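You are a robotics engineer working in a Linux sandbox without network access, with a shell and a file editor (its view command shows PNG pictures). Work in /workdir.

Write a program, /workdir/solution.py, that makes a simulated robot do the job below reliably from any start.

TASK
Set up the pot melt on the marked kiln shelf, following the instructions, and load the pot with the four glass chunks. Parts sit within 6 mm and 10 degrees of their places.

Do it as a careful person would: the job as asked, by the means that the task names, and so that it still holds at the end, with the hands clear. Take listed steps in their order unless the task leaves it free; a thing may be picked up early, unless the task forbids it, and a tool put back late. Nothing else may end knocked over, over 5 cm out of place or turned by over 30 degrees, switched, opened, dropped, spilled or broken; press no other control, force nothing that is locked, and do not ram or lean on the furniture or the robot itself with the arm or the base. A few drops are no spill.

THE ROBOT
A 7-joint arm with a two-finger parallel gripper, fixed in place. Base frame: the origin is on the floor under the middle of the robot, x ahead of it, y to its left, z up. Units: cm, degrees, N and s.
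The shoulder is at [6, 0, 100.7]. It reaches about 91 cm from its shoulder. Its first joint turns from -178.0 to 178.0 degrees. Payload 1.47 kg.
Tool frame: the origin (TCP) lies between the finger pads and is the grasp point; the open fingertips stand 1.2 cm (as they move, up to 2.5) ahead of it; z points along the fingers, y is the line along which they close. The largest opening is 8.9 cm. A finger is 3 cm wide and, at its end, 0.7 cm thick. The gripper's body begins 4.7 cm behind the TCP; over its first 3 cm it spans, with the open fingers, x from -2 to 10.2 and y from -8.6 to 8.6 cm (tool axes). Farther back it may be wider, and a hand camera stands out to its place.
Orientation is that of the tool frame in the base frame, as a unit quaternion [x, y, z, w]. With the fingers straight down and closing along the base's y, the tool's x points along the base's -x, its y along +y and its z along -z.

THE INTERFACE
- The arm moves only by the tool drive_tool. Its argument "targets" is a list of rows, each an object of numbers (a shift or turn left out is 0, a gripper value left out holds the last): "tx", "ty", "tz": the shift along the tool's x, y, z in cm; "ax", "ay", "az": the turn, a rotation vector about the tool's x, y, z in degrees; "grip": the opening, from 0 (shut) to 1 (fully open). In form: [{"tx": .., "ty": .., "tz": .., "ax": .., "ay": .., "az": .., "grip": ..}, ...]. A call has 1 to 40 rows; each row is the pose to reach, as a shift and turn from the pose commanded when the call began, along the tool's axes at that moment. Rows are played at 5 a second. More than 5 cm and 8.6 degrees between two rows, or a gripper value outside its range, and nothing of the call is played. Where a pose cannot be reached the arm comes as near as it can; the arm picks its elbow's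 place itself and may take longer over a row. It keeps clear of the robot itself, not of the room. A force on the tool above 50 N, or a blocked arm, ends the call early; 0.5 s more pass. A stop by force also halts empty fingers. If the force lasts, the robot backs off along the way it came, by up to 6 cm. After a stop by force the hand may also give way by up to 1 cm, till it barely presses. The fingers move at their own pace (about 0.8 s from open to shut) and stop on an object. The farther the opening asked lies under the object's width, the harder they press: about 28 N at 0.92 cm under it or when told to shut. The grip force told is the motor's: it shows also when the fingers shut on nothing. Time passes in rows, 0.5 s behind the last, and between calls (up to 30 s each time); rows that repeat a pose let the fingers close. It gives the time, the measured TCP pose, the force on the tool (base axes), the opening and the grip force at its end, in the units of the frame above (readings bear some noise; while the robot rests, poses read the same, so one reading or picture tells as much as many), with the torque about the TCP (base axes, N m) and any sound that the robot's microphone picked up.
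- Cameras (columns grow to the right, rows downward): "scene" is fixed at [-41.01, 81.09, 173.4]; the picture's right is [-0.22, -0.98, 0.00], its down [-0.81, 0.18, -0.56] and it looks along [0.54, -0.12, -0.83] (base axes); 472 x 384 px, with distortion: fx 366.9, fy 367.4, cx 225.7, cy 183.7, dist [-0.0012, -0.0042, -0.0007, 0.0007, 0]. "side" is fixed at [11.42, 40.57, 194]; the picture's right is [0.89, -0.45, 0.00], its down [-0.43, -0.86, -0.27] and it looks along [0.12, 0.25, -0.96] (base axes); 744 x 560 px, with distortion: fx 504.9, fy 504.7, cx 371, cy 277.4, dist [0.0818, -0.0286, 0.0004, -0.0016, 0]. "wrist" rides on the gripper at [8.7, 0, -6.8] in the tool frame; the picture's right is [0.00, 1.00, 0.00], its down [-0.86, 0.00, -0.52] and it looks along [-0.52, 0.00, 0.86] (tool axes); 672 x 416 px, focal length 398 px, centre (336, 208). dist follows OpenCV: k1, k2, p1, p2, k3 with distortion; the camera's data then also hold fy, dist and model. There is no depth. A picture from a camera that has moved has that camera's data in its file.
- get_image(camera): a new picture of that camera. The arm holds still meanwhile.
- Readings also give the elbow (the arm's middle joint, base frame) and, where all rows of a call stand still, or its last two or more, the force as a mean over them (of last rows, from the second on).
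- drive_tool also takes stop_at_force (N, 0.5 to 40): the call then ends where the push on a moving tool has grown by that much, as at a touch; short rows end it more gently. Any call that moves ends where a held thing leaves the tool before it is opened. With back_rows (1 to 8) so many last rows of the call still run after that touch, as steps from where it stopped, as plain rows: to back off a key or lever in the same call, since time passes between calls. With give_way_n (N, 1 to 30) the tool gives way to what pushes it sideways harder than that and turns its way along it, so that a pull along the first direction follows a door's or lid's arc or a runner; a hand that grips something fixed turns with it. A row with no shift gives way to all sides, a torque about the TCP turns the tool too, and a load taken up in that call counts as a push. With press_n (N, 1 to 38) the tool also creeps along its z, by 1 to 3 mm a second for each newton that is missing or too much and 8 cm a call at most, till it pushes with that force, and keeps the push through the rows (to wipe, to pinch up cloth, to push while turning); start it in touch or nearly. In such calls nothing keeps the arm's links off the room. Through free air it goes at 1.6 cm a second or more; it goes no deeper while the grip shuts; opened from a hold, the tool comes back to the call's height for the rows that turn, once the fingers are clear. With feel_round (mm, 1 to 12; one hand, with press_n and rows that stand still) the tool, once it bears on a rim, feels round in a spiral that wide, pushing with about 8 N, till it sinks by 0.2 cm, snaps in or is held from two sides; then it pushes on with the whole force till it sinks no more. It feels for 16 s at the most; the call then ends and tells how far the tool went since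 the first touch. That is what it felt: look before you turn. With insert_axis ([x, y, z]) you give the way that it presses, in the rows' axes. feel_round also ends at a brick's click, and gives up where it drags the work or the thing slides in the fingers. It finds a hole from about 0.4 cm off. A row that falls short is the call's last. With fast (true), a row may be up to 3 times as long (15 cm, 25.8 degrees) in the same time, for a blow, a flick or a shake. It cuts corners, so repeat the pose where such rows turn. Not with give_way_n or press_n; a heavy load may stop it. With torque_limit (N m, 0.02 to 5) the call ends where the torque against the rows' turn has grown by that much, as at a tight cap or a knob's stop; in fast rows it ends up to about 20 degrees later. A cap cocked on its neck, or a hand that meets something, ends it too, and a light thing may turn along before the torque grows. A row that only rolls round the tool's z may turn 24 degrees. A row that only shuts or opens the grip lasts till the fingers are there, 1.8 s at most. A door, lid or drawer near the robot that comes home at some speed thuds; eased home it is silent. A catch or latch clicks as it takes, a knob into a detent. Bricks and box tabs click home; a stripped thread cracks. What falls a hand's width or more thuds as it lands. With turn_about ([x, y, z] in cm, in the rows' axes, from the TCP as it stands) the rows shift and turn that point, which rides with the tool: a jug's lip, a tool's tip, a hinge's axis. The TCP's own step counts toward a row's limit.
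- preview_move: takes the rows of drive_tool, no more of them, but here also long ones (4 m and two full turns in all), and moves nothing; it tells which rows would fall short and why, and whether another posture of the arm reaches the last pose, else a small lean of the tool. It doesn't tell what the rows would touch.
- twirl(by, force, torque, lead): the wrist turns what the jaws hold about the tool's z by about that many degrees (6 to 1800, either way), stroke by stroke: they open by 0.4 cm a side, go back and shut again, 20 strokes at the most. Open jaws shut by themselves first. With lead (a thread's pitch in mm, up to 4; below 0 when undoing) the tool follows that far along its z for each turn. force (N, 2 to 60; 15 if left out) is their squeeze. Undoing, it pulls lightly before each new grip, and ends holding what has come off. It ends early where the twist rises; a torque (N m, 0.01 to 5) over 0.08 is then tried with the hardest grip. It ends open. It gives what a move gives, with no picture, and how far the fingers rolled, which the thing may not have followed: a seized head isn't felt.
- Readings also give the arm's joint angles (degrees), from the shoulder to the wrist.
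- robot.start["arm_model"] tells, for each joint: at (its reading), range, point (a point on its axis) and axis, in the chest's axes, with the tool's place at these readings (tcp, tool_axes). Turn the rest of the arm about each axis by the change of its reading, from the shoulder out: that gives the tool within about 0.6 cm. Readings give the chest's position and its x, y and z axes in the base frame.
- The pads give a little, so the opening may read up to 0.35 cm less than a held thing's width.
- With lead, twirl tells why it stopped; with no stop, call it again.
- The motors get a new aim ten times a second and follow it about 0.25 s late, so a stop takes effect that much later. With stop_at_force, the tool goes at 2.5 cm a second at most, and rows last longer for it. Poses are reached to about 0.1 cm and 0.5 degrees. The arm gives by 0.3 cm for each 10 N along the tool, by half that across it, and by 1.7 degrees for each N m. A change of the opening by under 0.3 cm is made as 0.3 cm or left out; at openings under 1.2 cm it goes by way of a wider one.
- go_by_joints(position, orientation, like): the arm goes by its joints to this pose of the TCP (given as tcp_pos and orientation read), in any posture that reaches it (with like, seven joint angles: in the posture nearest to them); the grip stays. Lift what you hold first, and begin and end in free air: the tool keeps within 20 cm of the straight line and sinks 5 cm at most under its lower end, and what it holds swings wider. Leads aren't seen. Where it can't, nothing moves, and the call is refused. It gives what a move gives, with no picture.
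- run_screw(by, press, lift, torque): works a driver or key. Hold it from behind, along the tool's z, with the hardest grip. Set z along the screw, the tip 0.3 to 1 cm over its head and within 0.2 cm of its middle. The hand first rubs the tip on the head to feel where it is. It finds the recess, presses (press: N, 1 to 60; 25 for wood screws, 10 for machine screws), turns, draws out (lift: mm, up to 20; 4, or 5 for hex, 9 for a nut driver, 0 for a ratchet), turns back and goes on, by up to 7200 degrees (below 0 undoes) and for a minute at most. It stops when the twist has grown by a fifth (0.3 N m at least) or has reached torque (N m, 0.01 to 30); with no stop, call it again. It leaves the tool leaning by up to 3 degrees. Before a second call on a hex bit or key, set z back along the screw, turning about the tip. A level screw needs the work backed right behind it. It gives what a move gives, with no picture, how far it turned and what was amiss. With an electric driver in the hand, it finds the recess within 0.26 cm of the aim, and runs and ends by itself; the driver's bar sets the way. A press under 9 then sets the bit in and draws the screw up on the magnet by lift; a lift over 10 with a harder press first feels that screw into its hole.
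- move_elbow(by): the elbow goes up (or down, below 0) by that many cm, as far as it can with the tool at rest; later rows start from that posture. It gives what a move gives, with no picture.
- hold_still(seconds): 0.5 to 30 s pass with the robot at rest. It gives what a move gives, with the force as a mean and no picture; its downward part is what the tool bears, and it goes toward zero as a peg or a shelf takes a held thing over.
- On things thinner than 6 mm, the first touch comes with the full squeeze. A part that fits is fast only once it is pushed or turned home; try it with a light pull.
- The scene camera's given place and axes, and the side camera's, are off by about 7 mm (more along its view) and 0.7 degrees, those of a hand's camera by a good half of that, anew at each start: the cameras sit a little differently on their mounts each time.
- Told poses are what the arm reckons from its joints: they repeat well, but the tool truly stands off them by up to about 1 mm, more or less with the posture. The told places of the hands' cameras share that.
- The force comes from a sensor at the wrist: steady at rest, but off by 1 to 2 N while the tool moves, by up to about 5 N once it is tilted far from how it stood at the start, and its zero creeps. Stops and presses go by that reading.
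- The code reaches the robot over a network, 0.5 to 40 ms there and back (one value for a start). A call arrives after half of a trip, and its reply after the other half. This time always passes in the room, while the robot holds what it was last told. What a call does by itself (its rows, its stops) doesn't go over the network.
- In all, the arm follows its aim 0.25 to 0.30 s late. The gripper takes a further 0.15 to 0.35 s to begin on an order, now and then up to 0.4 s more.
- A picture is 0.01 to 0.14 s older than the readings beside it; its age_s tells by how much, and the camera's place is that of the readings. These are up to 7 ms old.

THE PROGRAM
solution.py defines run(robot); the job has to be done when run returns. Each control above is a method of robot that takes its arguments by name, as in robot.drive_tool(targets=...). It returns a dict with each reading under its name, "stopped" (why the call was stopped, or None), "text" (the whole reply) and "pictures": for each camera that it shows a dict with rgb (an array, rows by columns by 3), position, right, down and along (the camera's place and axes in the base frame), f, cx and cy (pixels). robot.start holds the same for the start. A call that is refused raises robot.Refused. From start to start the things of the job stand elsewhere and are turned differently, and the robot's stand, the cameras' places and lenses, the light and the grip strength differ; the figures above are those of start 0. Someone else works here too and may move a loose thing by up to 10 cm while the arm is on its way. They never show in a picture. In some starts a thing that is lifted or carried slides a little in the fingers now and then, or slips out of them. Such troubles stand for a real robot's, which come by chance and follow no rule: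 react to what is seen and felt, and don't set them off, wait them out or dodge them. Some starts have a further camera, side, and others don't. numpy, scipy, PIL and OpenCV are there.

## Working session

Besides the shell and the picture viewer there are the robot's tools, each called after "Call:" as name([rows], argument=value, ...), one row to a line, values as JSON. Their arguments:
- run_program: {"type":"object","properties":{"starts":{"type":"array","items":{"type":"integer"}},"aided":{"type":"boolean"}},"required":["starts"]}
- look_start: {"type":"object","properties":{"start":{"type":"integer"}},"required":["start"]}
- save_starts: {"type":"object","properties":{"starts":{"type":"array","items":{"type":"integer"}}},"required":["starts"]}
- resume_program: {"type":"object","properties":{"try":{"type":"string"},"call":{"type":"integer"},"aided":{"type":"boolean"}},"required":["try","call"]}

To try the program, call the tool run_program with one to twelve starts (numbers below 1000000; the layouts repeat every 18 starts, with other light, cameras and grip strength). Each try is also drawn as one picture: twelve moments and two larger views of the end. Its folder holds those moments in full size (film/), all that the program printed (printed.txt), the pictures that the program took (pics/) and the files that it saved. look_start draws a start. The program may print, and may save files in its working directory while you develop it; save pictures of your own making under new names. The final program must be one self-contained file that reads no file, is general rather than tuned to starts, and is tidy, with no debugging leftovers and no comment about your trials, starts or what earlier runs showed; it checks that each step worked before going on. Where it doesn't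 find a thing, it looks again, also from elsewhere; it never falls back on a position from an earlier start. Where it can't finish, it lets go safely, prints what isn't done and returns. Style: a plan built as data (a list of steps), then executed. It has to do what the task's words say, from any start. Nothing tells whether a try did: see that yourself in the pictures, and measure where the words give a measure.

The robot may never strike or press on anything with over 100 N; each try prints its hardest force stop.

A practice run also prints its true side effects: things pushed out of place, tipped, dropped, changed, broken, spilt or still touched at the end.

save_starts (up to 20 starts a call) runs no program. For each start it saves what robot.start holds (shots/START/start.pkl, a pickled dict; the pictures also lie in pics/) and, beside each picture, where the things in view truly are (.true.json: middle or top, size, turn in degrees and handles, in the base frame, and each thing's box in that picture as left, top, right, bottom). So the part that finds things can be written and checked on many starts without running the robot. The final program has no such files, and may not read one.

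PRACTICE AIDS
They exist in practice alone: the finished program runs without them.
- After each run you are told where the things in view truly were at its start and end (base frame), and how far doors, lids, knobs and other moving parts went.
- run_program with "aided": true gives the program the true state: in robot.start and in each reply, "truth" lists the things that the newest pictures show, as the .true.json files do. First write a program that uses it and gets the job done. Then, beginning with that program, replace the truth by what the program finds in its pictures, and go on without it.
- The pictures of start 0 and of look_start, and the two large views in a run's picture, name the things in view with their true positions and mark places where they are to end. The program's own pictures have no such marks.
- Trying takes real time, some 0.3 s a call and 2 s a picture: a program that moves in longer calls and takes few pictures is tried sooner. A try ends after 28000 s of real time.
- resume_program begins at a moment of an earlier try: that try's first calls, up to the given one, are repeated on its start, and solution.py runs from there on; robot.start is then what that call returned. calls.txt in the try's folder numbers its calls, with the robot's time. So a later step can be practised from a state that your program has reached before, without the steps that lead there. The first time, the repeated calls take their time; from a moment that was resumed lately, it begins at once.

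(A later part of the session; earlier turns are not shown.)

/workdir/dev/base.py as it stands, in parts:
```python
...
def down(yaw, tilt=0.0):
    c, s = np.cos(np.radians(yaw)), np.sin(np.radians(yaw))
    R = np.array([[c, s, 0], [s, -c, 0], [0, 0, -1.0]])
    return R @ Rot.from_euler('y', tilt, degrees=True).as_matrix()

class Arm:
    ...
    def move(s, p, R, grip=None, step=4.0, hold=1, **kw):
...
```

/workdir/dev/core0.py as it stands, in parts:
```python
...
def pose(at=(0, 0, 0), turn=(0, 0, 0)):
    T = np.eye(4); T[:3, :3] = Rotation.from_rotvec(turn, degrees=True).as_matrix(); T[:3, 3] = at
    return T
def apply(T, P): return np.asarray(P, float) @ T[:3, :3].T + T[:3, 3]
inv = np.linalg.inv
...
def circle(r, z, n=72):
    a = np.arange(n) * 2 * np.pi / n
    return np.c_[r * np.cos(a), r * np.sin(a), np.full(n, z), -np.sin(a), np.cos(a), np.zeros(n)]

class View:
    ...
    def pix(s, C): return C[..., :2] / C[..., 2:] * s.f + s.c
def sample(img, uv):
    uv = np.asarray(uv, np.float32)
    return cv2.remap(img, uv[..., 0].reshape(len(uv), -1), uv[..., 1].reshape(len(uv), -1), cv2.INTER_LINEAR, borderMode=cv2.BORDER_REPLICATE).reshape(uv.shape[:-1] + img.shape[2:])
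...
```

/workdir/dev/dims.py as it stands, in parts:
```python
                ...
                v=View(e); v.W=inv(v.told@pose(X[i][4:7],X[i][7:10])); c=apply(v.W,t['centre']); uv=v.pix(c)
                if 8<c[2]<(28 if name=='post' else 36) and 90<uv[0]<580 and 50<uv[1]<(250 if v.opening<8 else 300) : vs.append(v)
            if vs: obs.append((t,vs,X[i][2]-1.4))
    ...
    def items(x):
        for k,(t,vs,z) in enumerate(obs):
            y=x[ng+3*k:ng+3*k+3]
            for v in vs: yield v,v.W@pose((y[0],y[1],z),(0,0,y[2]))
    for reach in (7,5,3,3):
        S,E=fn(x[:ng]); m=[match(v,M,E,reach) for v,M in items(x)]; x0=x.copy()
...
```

View /tmp/a.png

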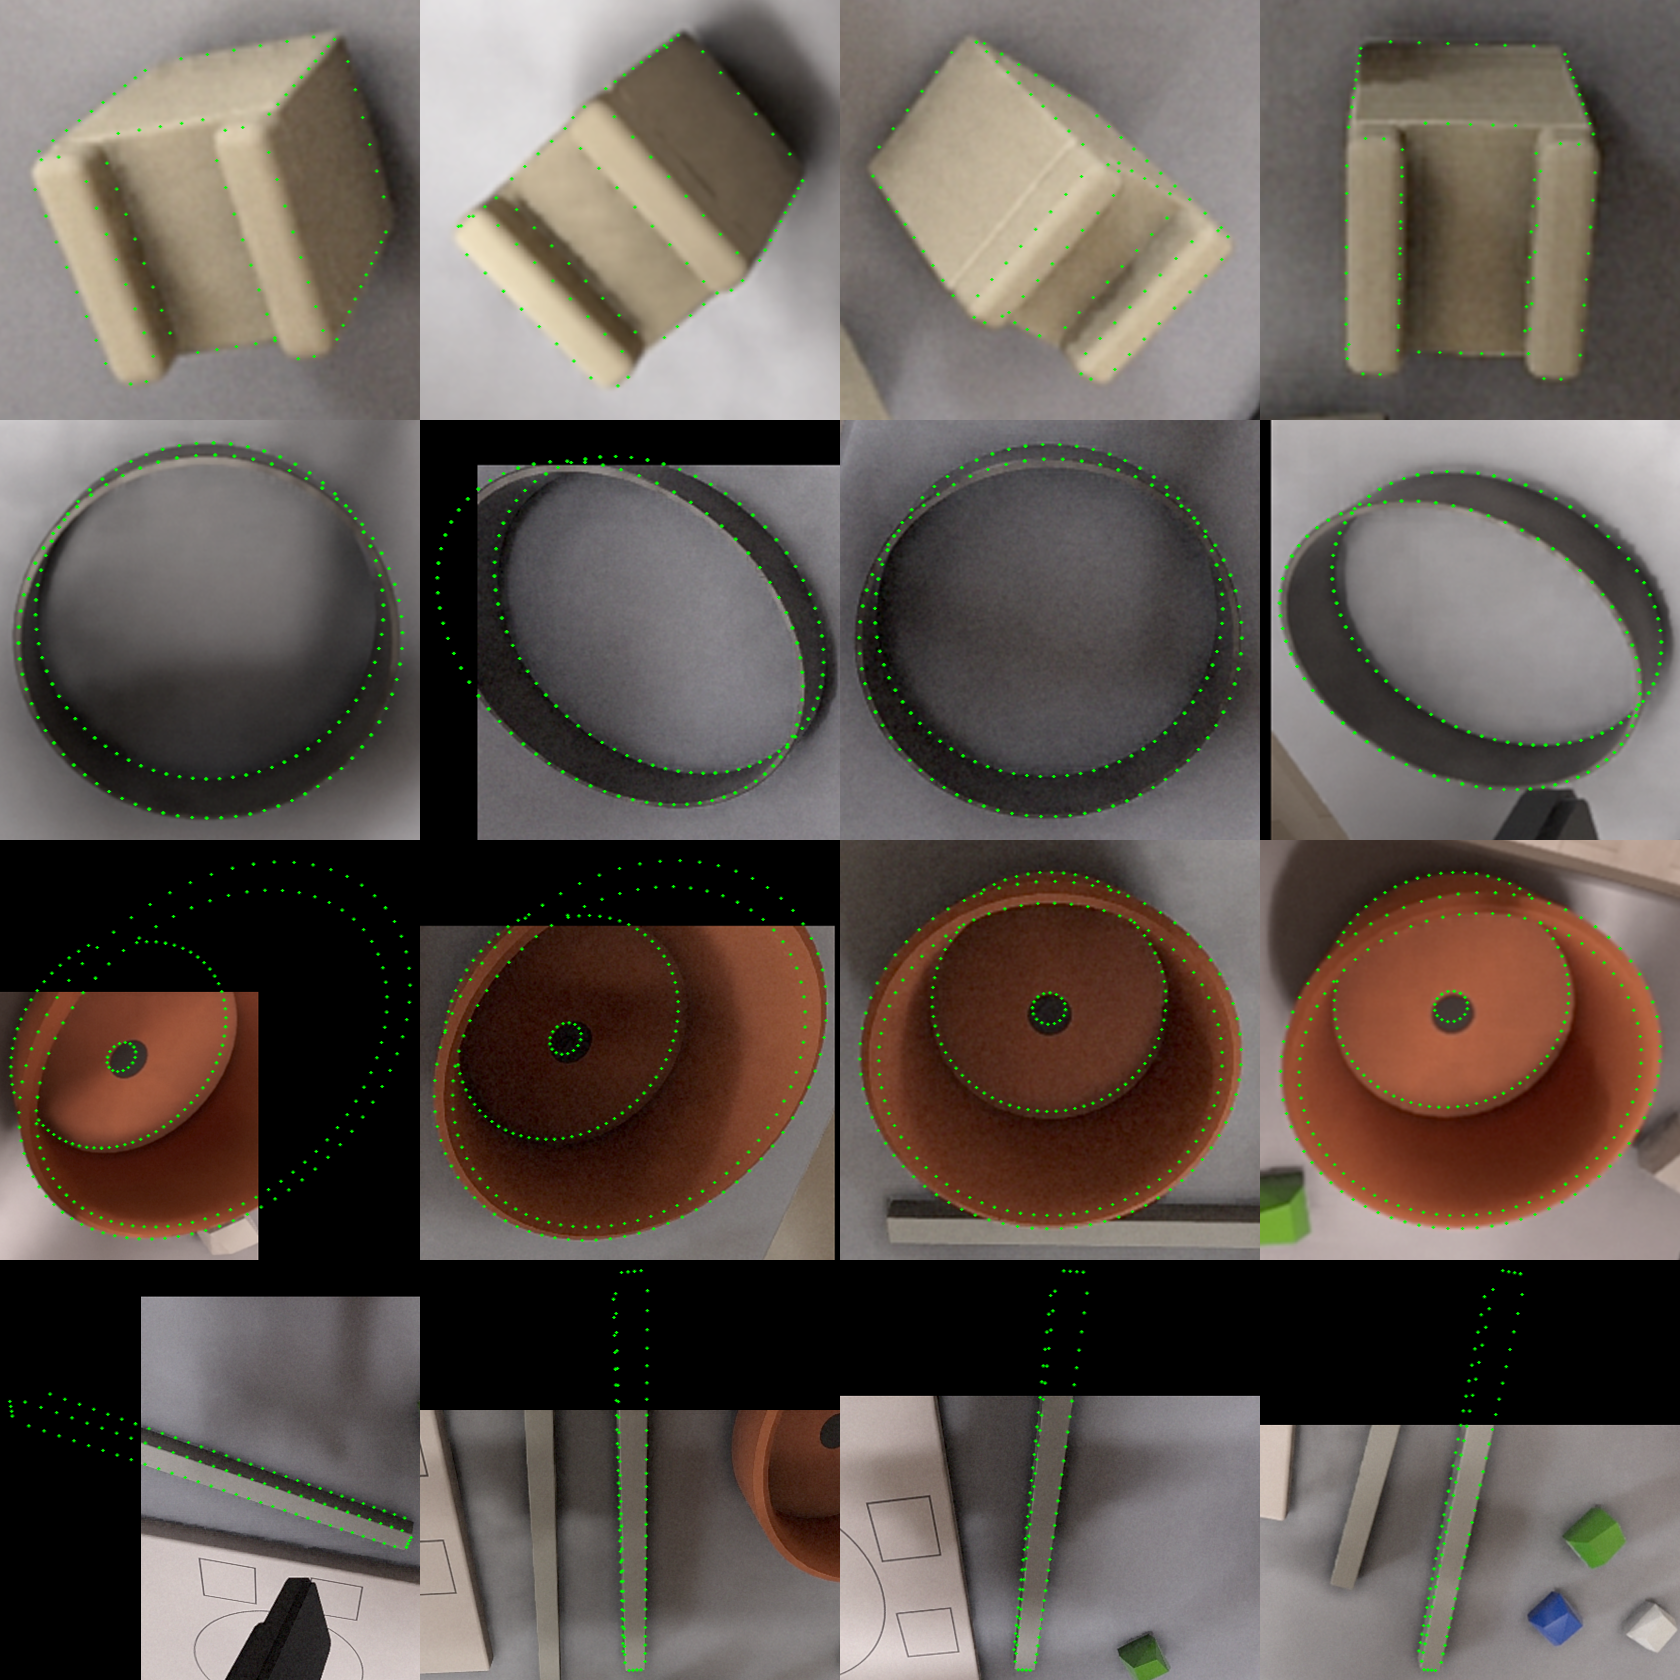

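```bash
cd /workdir; sed -i "s/for name,fn,g in .*/for name,fn,g in (('ring',ring,[5.0,5.25,2.2]),('pot',pot,[5.0,4.65,5.6,4.2,3.8,1.0,.7])):/; s/else 36)/else 50)/; s/for reach in (7,5,3,3)/for reach in (3,2,2,2)/" dev/dims.py; python3 dev/dims.py
cat > dev/colors.py <<'E'
import sys; sys.path.insert(0,'dev')
from core0 import *; import pickle
np.set_printoptions(suppress=True,linewidth=200)
X=pickle.load(open('dev/mounts3.pkl','rb'))
for i in X:
    d=pickle.load(open(f'runs/005_start{i}/data.pkl','rb')); acc={}
    for e in d['log']:
        v=View(e); W=inv(v.told@pose(X[i][4:7],X[i][7:10])); L=np.log(cv2.GaussianBlur(v.rgb.astype(np.float32),(0,0),1.2)+10)
        F=np.dstack([L.mean(2),L[...,0]-L[...,1],L[...,1]-L[...,2]])
        for t in d['T']:
            n=t['name']; T=pose([*t['centre'][:2],68.5],(0,0,t['yaw'])); g=np.random.rand(60,3)*2-1
            if 'shelf' in n: P=[('shelf',g*[8,8,0]+[0,0,1.4]),('bench',circle(15,0)[:,:3])]
            elif 'post' in n: P=[('post',g*[.8,.8,2]+[0,0,2.5])]
            elif 'bar' in n: P=[('bar',g*[8,.3,0]+[0,0,1.2])]
            elif 'pot' in n: P=[('pot',circle(4.3,3)[:,:3])]
            elif 'ring' in n: P=[('ring',circle(5.1,1.1)[:,:3])]
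            elif 'chunk' in n: P=[(n.split()[0],g*[.6,.6,.5]+[0,0,1])]
            else: continue
            for k,p in P:
                C=apply(W@T,p); uv=v.pix(C); ok=(C[:,2]>3)&(uv>5).all(1)&(uv<[667,235]).all(1)
                if ok.any(): acc.setdefault(k,[]).append(sample(F,uv[ok]))
    b=np.median(np.vstack(acc['bench']),0); print(i,'bench',b.round(3))
    for k,a in acc.items():
        q=np.percentile(np.vstack(a)-b,[5,50,95] if k!='bench' else [20,50,70],axis=0)
        print('   %-7s'%k,' | '.join(' '.join('%5.2f'%z for z in q[:,c]) for c in range(3)))
E
python3 dev/colors.py
```

```text
ring [4.993 5.174 2.189] 0.37 18
   err [ 0.03 -0.   -0.97] [0.04 0.07 1.62]
pot [4.993 4.551 5.588 4.079 3.728 1.188 0.671] 0.32 11
   err [ 0.02 -0.09  0.05] [0.03 0.04 0.04]
0 bench [ 5.063  0.029 -0.014]
   shelf   -0.59  0.25  0.45 |  0.03  0.05  0.13 |  0.06  0.07  0.13
   bench   -0.13 -0.00  0.08 | -0.00  0.00  0.00 | -0.00  0.00  0.00
   ring    -1.95 -1.03 -0.40 |  0.03  0.05  0.07 |  0.03  0.05  0.08
   post    -1.31 -0.28  0.25 |  0.06  0.10  0.15 |  0.21  0.25  0.30
   bar     -0.11  0.09  0.20 |  0.01  0.02  0.03 |  0.09  0.09  0.10
   pot     -1.17 -0.80 -0.54 |  0.62  0.70  0.79 |  0.35  0.45  0.48
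   blue    -1.44 -0.96 -0.20 | -0.66 -0.45 -0.20 | -0.81 -0.73 -0.45
   white   -0.86 -0.03  0.17 | -0.00  0.01  0.06 |  0.06  0.07  0.13
   green   -1.14 -0.95 -0.66 | -0.66 -0.61 -0.52 |  0.96  1.39  1.62
   yellow  -0.72 -0.47 -0.32 |  0.12  0.15  0.20 |  1.39  2.04  2.26
1 bench [ 4.818  0.026 -0.057]
   shelf   -0.20  0.24  0.46 |  0.04  0.07  0.12 |  0.07  0.09  0.13
   bench   -0.19  0.00  0.08 | -0.01  0.00  0.01 | -0.01  0.00  0.01
   post    -0.77 -0.22  0.17 |  0.07  0.10  0.17 |  0.23  0.26  0.34
   bar     -0.56  0.08  0.20 |  0.01  0.02  0.08 |  0.08  0.09  0.15
   green   -1.34 -0.78 -0.56 | -0.61 -0.56 -0.47 |  0.89  1.21  1.38
   pot     -1.81 -1.28 -0.57 |  0.62  0.71  0.84 |  0.32  0.41  0.47
   blue    -1.38 -0.93 -0.51 | -0.58 -0.49 -0.01 | -0.86 -0.77 -0.15
   white   -0.67 -0.06  0.44 | -0.01  0.02  0.09 |  0.05  0.07  0.14
   yellow  -1.13 -0.68 -0.27 |  0.15  0.21  0.28 |  1.33  1.58  1.87
   ring    -1.77 -1.31 -0.74 |  0.02  0.06  0.10 |  0.01  0.06  0.11
2 bench [5.153 0.11  0.011]
   shelf   -0.61  0.15  0.36 | -0.05  0.06  0.16 |  0.06  0.07  0.15
   bench   -0.19  0.00  0.06 | -0.01  0.00  0.01 | -0.00  0.00  0.00
   ring    -1.26 -1.03 -0.55 |  0.05  0.07  0.09 |  0.03  0.05  0.06
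   post    -1.04 -0.34  0.19 |  0.05  0.11  0.18 |  0.20  0.26  0.32
   bar     -0.95  0.02  0.13 |  0.01  0.01  0.11 |  0.08  0.09  0.19
   pot     -1.98 -1.28 -0.81 |  0.66  0.73  0.92 |  0.37  0.45  0.51
   white   -0.88 -0.21  0.29 | -0.01  0.04  0.48 |  0.05  0.09  0.27
   green   -1.68 -0.92 -0.58 | -0.59 -0.46  0.69 |  0.48  1.07  1.42
   yellow  -0.86 -0.56 -0.42 |  0.12  0.15  0.20 |  1.26  1.83  2.18
   blue    -1.28 -1.09 -0.84 | -0.68 -0.59 -0.34 | -0.86 -0.80 -0.70
3 bench [ 4.889  0.047 -0.006]
   shelf    0.08  0.33  0.46 |  0.05  0.06  0.08 |  0.06  0.07  0.09
   bench   -0.19  0.00  0.07 | -0.01 -0.00  0.01 | -0.01  0.00  0.01
   ring    -1.39 -0.94 -0.44 |  0.02  0.05  0.08 |  0.02  0.06  0.09
   post    -0.70  0.00  0.29 |  0.05  0.08  0.14 |  0.19  0.24  0.30
   bar     -0.23  0.03  0.16 |  0.01  0.02  0.04 |  0.09  0.10  0.12
   pot     -1.63 -1.17 -0.51 |  0.56  0.70  0.78 |  0.35  0.42  0.48
   blue    -1.13 -0.73 -0.33 | -0.54 -0.41 -0.21 | -0.82 -0.74 -0.53
   white   -0.15  0.24  0.37 | -0.01  0.01  0.03 |  0.04  0.08  0.10
   green   -1.20 -0.69 -0.12 | -0.67 -0.56 -0.29 |  0.47  1.19  1.29
   yellow  -0.63 -0.35 -0.26 |  0.14  0.17  0.20 |  1.19  1.69  1.97
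5 bench [4.665 0.039 0.002]
   shelf    0.04  0.34  0.49 |  0.05  0.07  0.09 |  0.07  0.08  0.10
   bench   -0.20  0.00  0.06 | -0.01  0.00  0.01 | -0.01  0.00  0.01
   ring    -1.41 -0.96 -0.55 |  0.02  0.05  0.08 |  0.02  0.05  0.08
   post    -0.78 -0.24  0.17 |  0.06  0.10  0.15 |  0.21  0.27  0.32
   bar     -0.39  0.01  0.19 |  0.01  0.03  0.06 |  0.08  0.10  0.13
   pot     -1.59 -0.98 -0.52 |  0.60  0.71  0.78 |  0.32  0.41  0.48
   white   -0.27  0.08  0.57 | -0.01  0.02  0.06 |  0.03  0.08  0.12
   blue    -1.22 -0.92 -0.68 | -0.53 -0.40 -0.25 | -0.78 -0.73 -0.57
   green   -1.19 -0.84 -0.69 | -0.61 -0.56 -0.47 |  0.82  1.15  1.25
   yellow  -0.69 -0.34 -0.13 |  0.16  0.18  0.23 |  1.31  1.61  1.92
```

```bash
cd /workdir; cat dev/base.py > solution.py; cat >> solution.py <<'E'

def run(robot):
    import io, contextlib
    a = Arm(robot)
    out = []
    def rep(tag):
        r = a.last
        w = Rot.from_matrix(Rot.from_quat(r['orientation']).as_matrix() @ a.R.T).as_rotvec(degrees=True)
        out.append('%s %s %s' % (tag, np.round(np.array(r['tcp_pos']) - a.p, 2).tolist(), w.round(1).tolist()))
    with contextlib.redirect_stdout(io.StringIO()):
        a.move([50, 10, 98], down(-100))
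        out.append(str(a.last['joint angles']))
        r = robot.move_elbow(by=30); out.append(str([r['joint angles'], r['elbow'], r['stopped'], r['time_s'], r['tcp_pos']]))
        r = robot.preview_move(targets=[dict(tz=5), dict(tx=-60), dict(az=170)]); out.append(str({k: v for k, v in r.items() if k != 'truth'}))
        r = robot.preview_move(targets=[dict(tz=5)]); out.append(str({k: v for k, v in r.items() if k != 'truth'}))
        a.move([50, 40, 90], down(-45))
        a.move([50, 40, 82], down(-45)); rep('down')
        for d in ([.05, .05, 0], [.05, .05, 0], [-.05, -.05, 0], [-.05, -.05, 0], [-.05, -.05, 0], [0, 0, -1], [.05, -.05, 0], [.05, -.05, 0], [-.05, .05, 0], [-.05, .05, 0], [-.05, .05, 0], [0, 0, -1], [0, 0, 0], [0, 0, 1]):
            a.move(a.p + d, a.R); rep(str(d))
        for y in (-44.8, -44.6, -44.8, -45, -45.2):
            a.move(a.p, down(y)); rep(str(y))
    print('\n'.join(out))
E
```

```text
(no output)
```

Call:
run_program(starts=[4], aided=true)

```text
start 4: the program ran to its end; ended at 26 s after 25 calls; force stops 0; side effects: none; picture: runs/006_start4/film.png
truly, at the start (base frame, cm): marked kiln shelf middle [38.4, 23.1, 69.2], turned -128.0 degrees; steel ring middle [26.1, 37.3, 69.6], turned 48.0 degrees; notched kiln post middle [12.4, 40.4, 71.0], turned -45.0 degrees; notched kiln post middle [8.0, 48.5, 71.0], turned -40.0 degrees; notched kiln post middle [21.3, 52.6, 71.0], turned -38.0 degrees; notched kiln post middle [29.8, 52.2, 71.0], turned -81.0 degrees; ceramic bar middle [55.1, 18.3, 69.1], turned 39.0 degrees; ceramic bar middle [59.6, 14.3, 69.1], turned 49.0 degrees; clay melt pot middle [68.6, 8.2, 71.3], turned -37.0 degrees; blue glass chunk middle [50.2, 0.1, 69.5], turned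 -41.0 degrees; white glass chunk middle [51.6, 5.3, 69.4], turned -28.0 degrees; green glass chunk middle [57.3, 5.8, 69.5], turned -41.0 degrees; yellow glass chunk middle [43.8, 7.8, 69.5], turned -34.0 degrees
truly, at the end (base frame, cm): marked kiln shelf middle [38.4, 23.1, 69.2], turned -128.0 degrees; steel ring middle [26.1, 37.3, 69.6], turned 48.0 degrees; notched kiln post middle [12.4, 40.4, 71.0], turned -45.0 degrees; notched kiln post middle [8.0, 48.5, 71.0], turned -40.0 degrees; notched kiln post middle [21.3, 52.6, 71.0], turned -38.0 degrees; notched kiln post middle [29.8, 52.2, 71.0], turned -81.0 degrees; ceramic bar middle [55.1, 18.3, 69.1], turned 39.0 degrees; ceramic bar middle [59.6, 14.3, 69.1], turned 49.0 degrees; clay melt pot middle [68.6, 8.2, 71.3], turned -37.0 degrees; blue glass chunk middle [50.2, 0.1, 69.5], turned -41.0 degrees; white glass chunk middle [51.6, 5.3, 69.4], turned -28.0 degrees; green glass chunk middle [57.3, 5.8, 69.5], turned -41.0 degrees; yellow glass chunk middle [43.8, 7.8, 69.5], turned -34.0 degrees; glass kiln plug middle [42.4, 49.1, 79.5], turned -45.0 degrees; leaflet middle [73.5, 43.6, 81.8], turned -38.0 degrees; glass kiln cord middle [26.3, 58.6, 69.7]
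[98.6, 41.5, -103.8, 116.5, 40.9, 78.8, 80.9]
[[122.1, 10.6, -113.0, 119.0, 10.7, 65.6, 104.3], [8.32, 5.4, 129.9], None, 4.2, [49.99, 9.98, 97.94]]
{'stopped': None, 'text': 'would fall short: row 2, 3 (row 2: the arm is stretched; short by 22.2 cm and 0.0 degrees; another posture of the arm reaches the last pose)', 'would fall short': 'row 2, 3 (row 2: the arm is stretched; short by 22.2 cm and 0.0 degrees; another posture of the arm reaches the last pose)', 'pictures': {}}
{'stopped': None, 'text': 'every row is in reach', 'every row is in reach': '', 'pictures': {}}
down [0.04, -0.04, 0.02] [-0.1, 0.1, -0.0]
[0.05, 0.05, 0] [0.05, 0.01, 0.01] [-0.1, 0.1, -0.0]
[0.05, 0.05, 0] [-0.01, -0.04, 0.01] [-0.1, 0.1, -0.0]
[-0.05, -0.05, 0] [0.04, 0.02, 0.02] [-0.1, 0.1, -0.0]
[-0.05, -0.05, 0] [0.05, -0.04, 0.03] [-0.1, 0.1, 0.1]
[-0.05, -0.05, 0] [0.1, 0.01, 0.03] [-0.1, 0.1, -0.0]
[0, 0, -1] [0.01, -0.04, -0.03] [-0.1, 0.1, 0.1]
[0.05, -0.05, 0] [0.07, -0.06, -0.02] [-0.1, 0.1, -0.0]
[0.05, -0.05, 0] [0.01, -0.0, -0.02] [-0.1, 0.1, -0.0]
[-0.05, 0.05, 0] [0.06, -0.05, -0.02] [-0.1, 0.1, -0.0]
[-0.05, 0.05, 0] [0.01, -0.04, -0.02] [-0.1, 0.1, 0.1]
[-0.05, 0.05, 0] [0.06, 0.03, -0.03] [-0.1, 0.1, -0.0]
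[0, 0, -1] [-0.0, -0.02, -0.04] [-0.1, 0.1, -0.0]
[0, 0, 0] [0.01, -0.03, -0.03] [-0.1, 0.1, -0.0]
[0, 0, 1] [-0.01, -0.05, -0.02] [-0.1, 0.1, 0.1]
-44.8 [-0.02, -0.05, -0.04] [-0.1, 0.1, -0.1]
-44.6 [-0.01, -0.05, -0.04] [-0.1, 0.1, -0.3]
-44.8 [-0.02, -0.05, -0.04] [-0.1, 0.1, -0.1]
-45 [-0.01, -0.05, -0.04] [-0.1, 0.1, 0.1]
-45.2 [-0.01, -0.05, -0.04] [-0.1, 0.1, 0.3]
```

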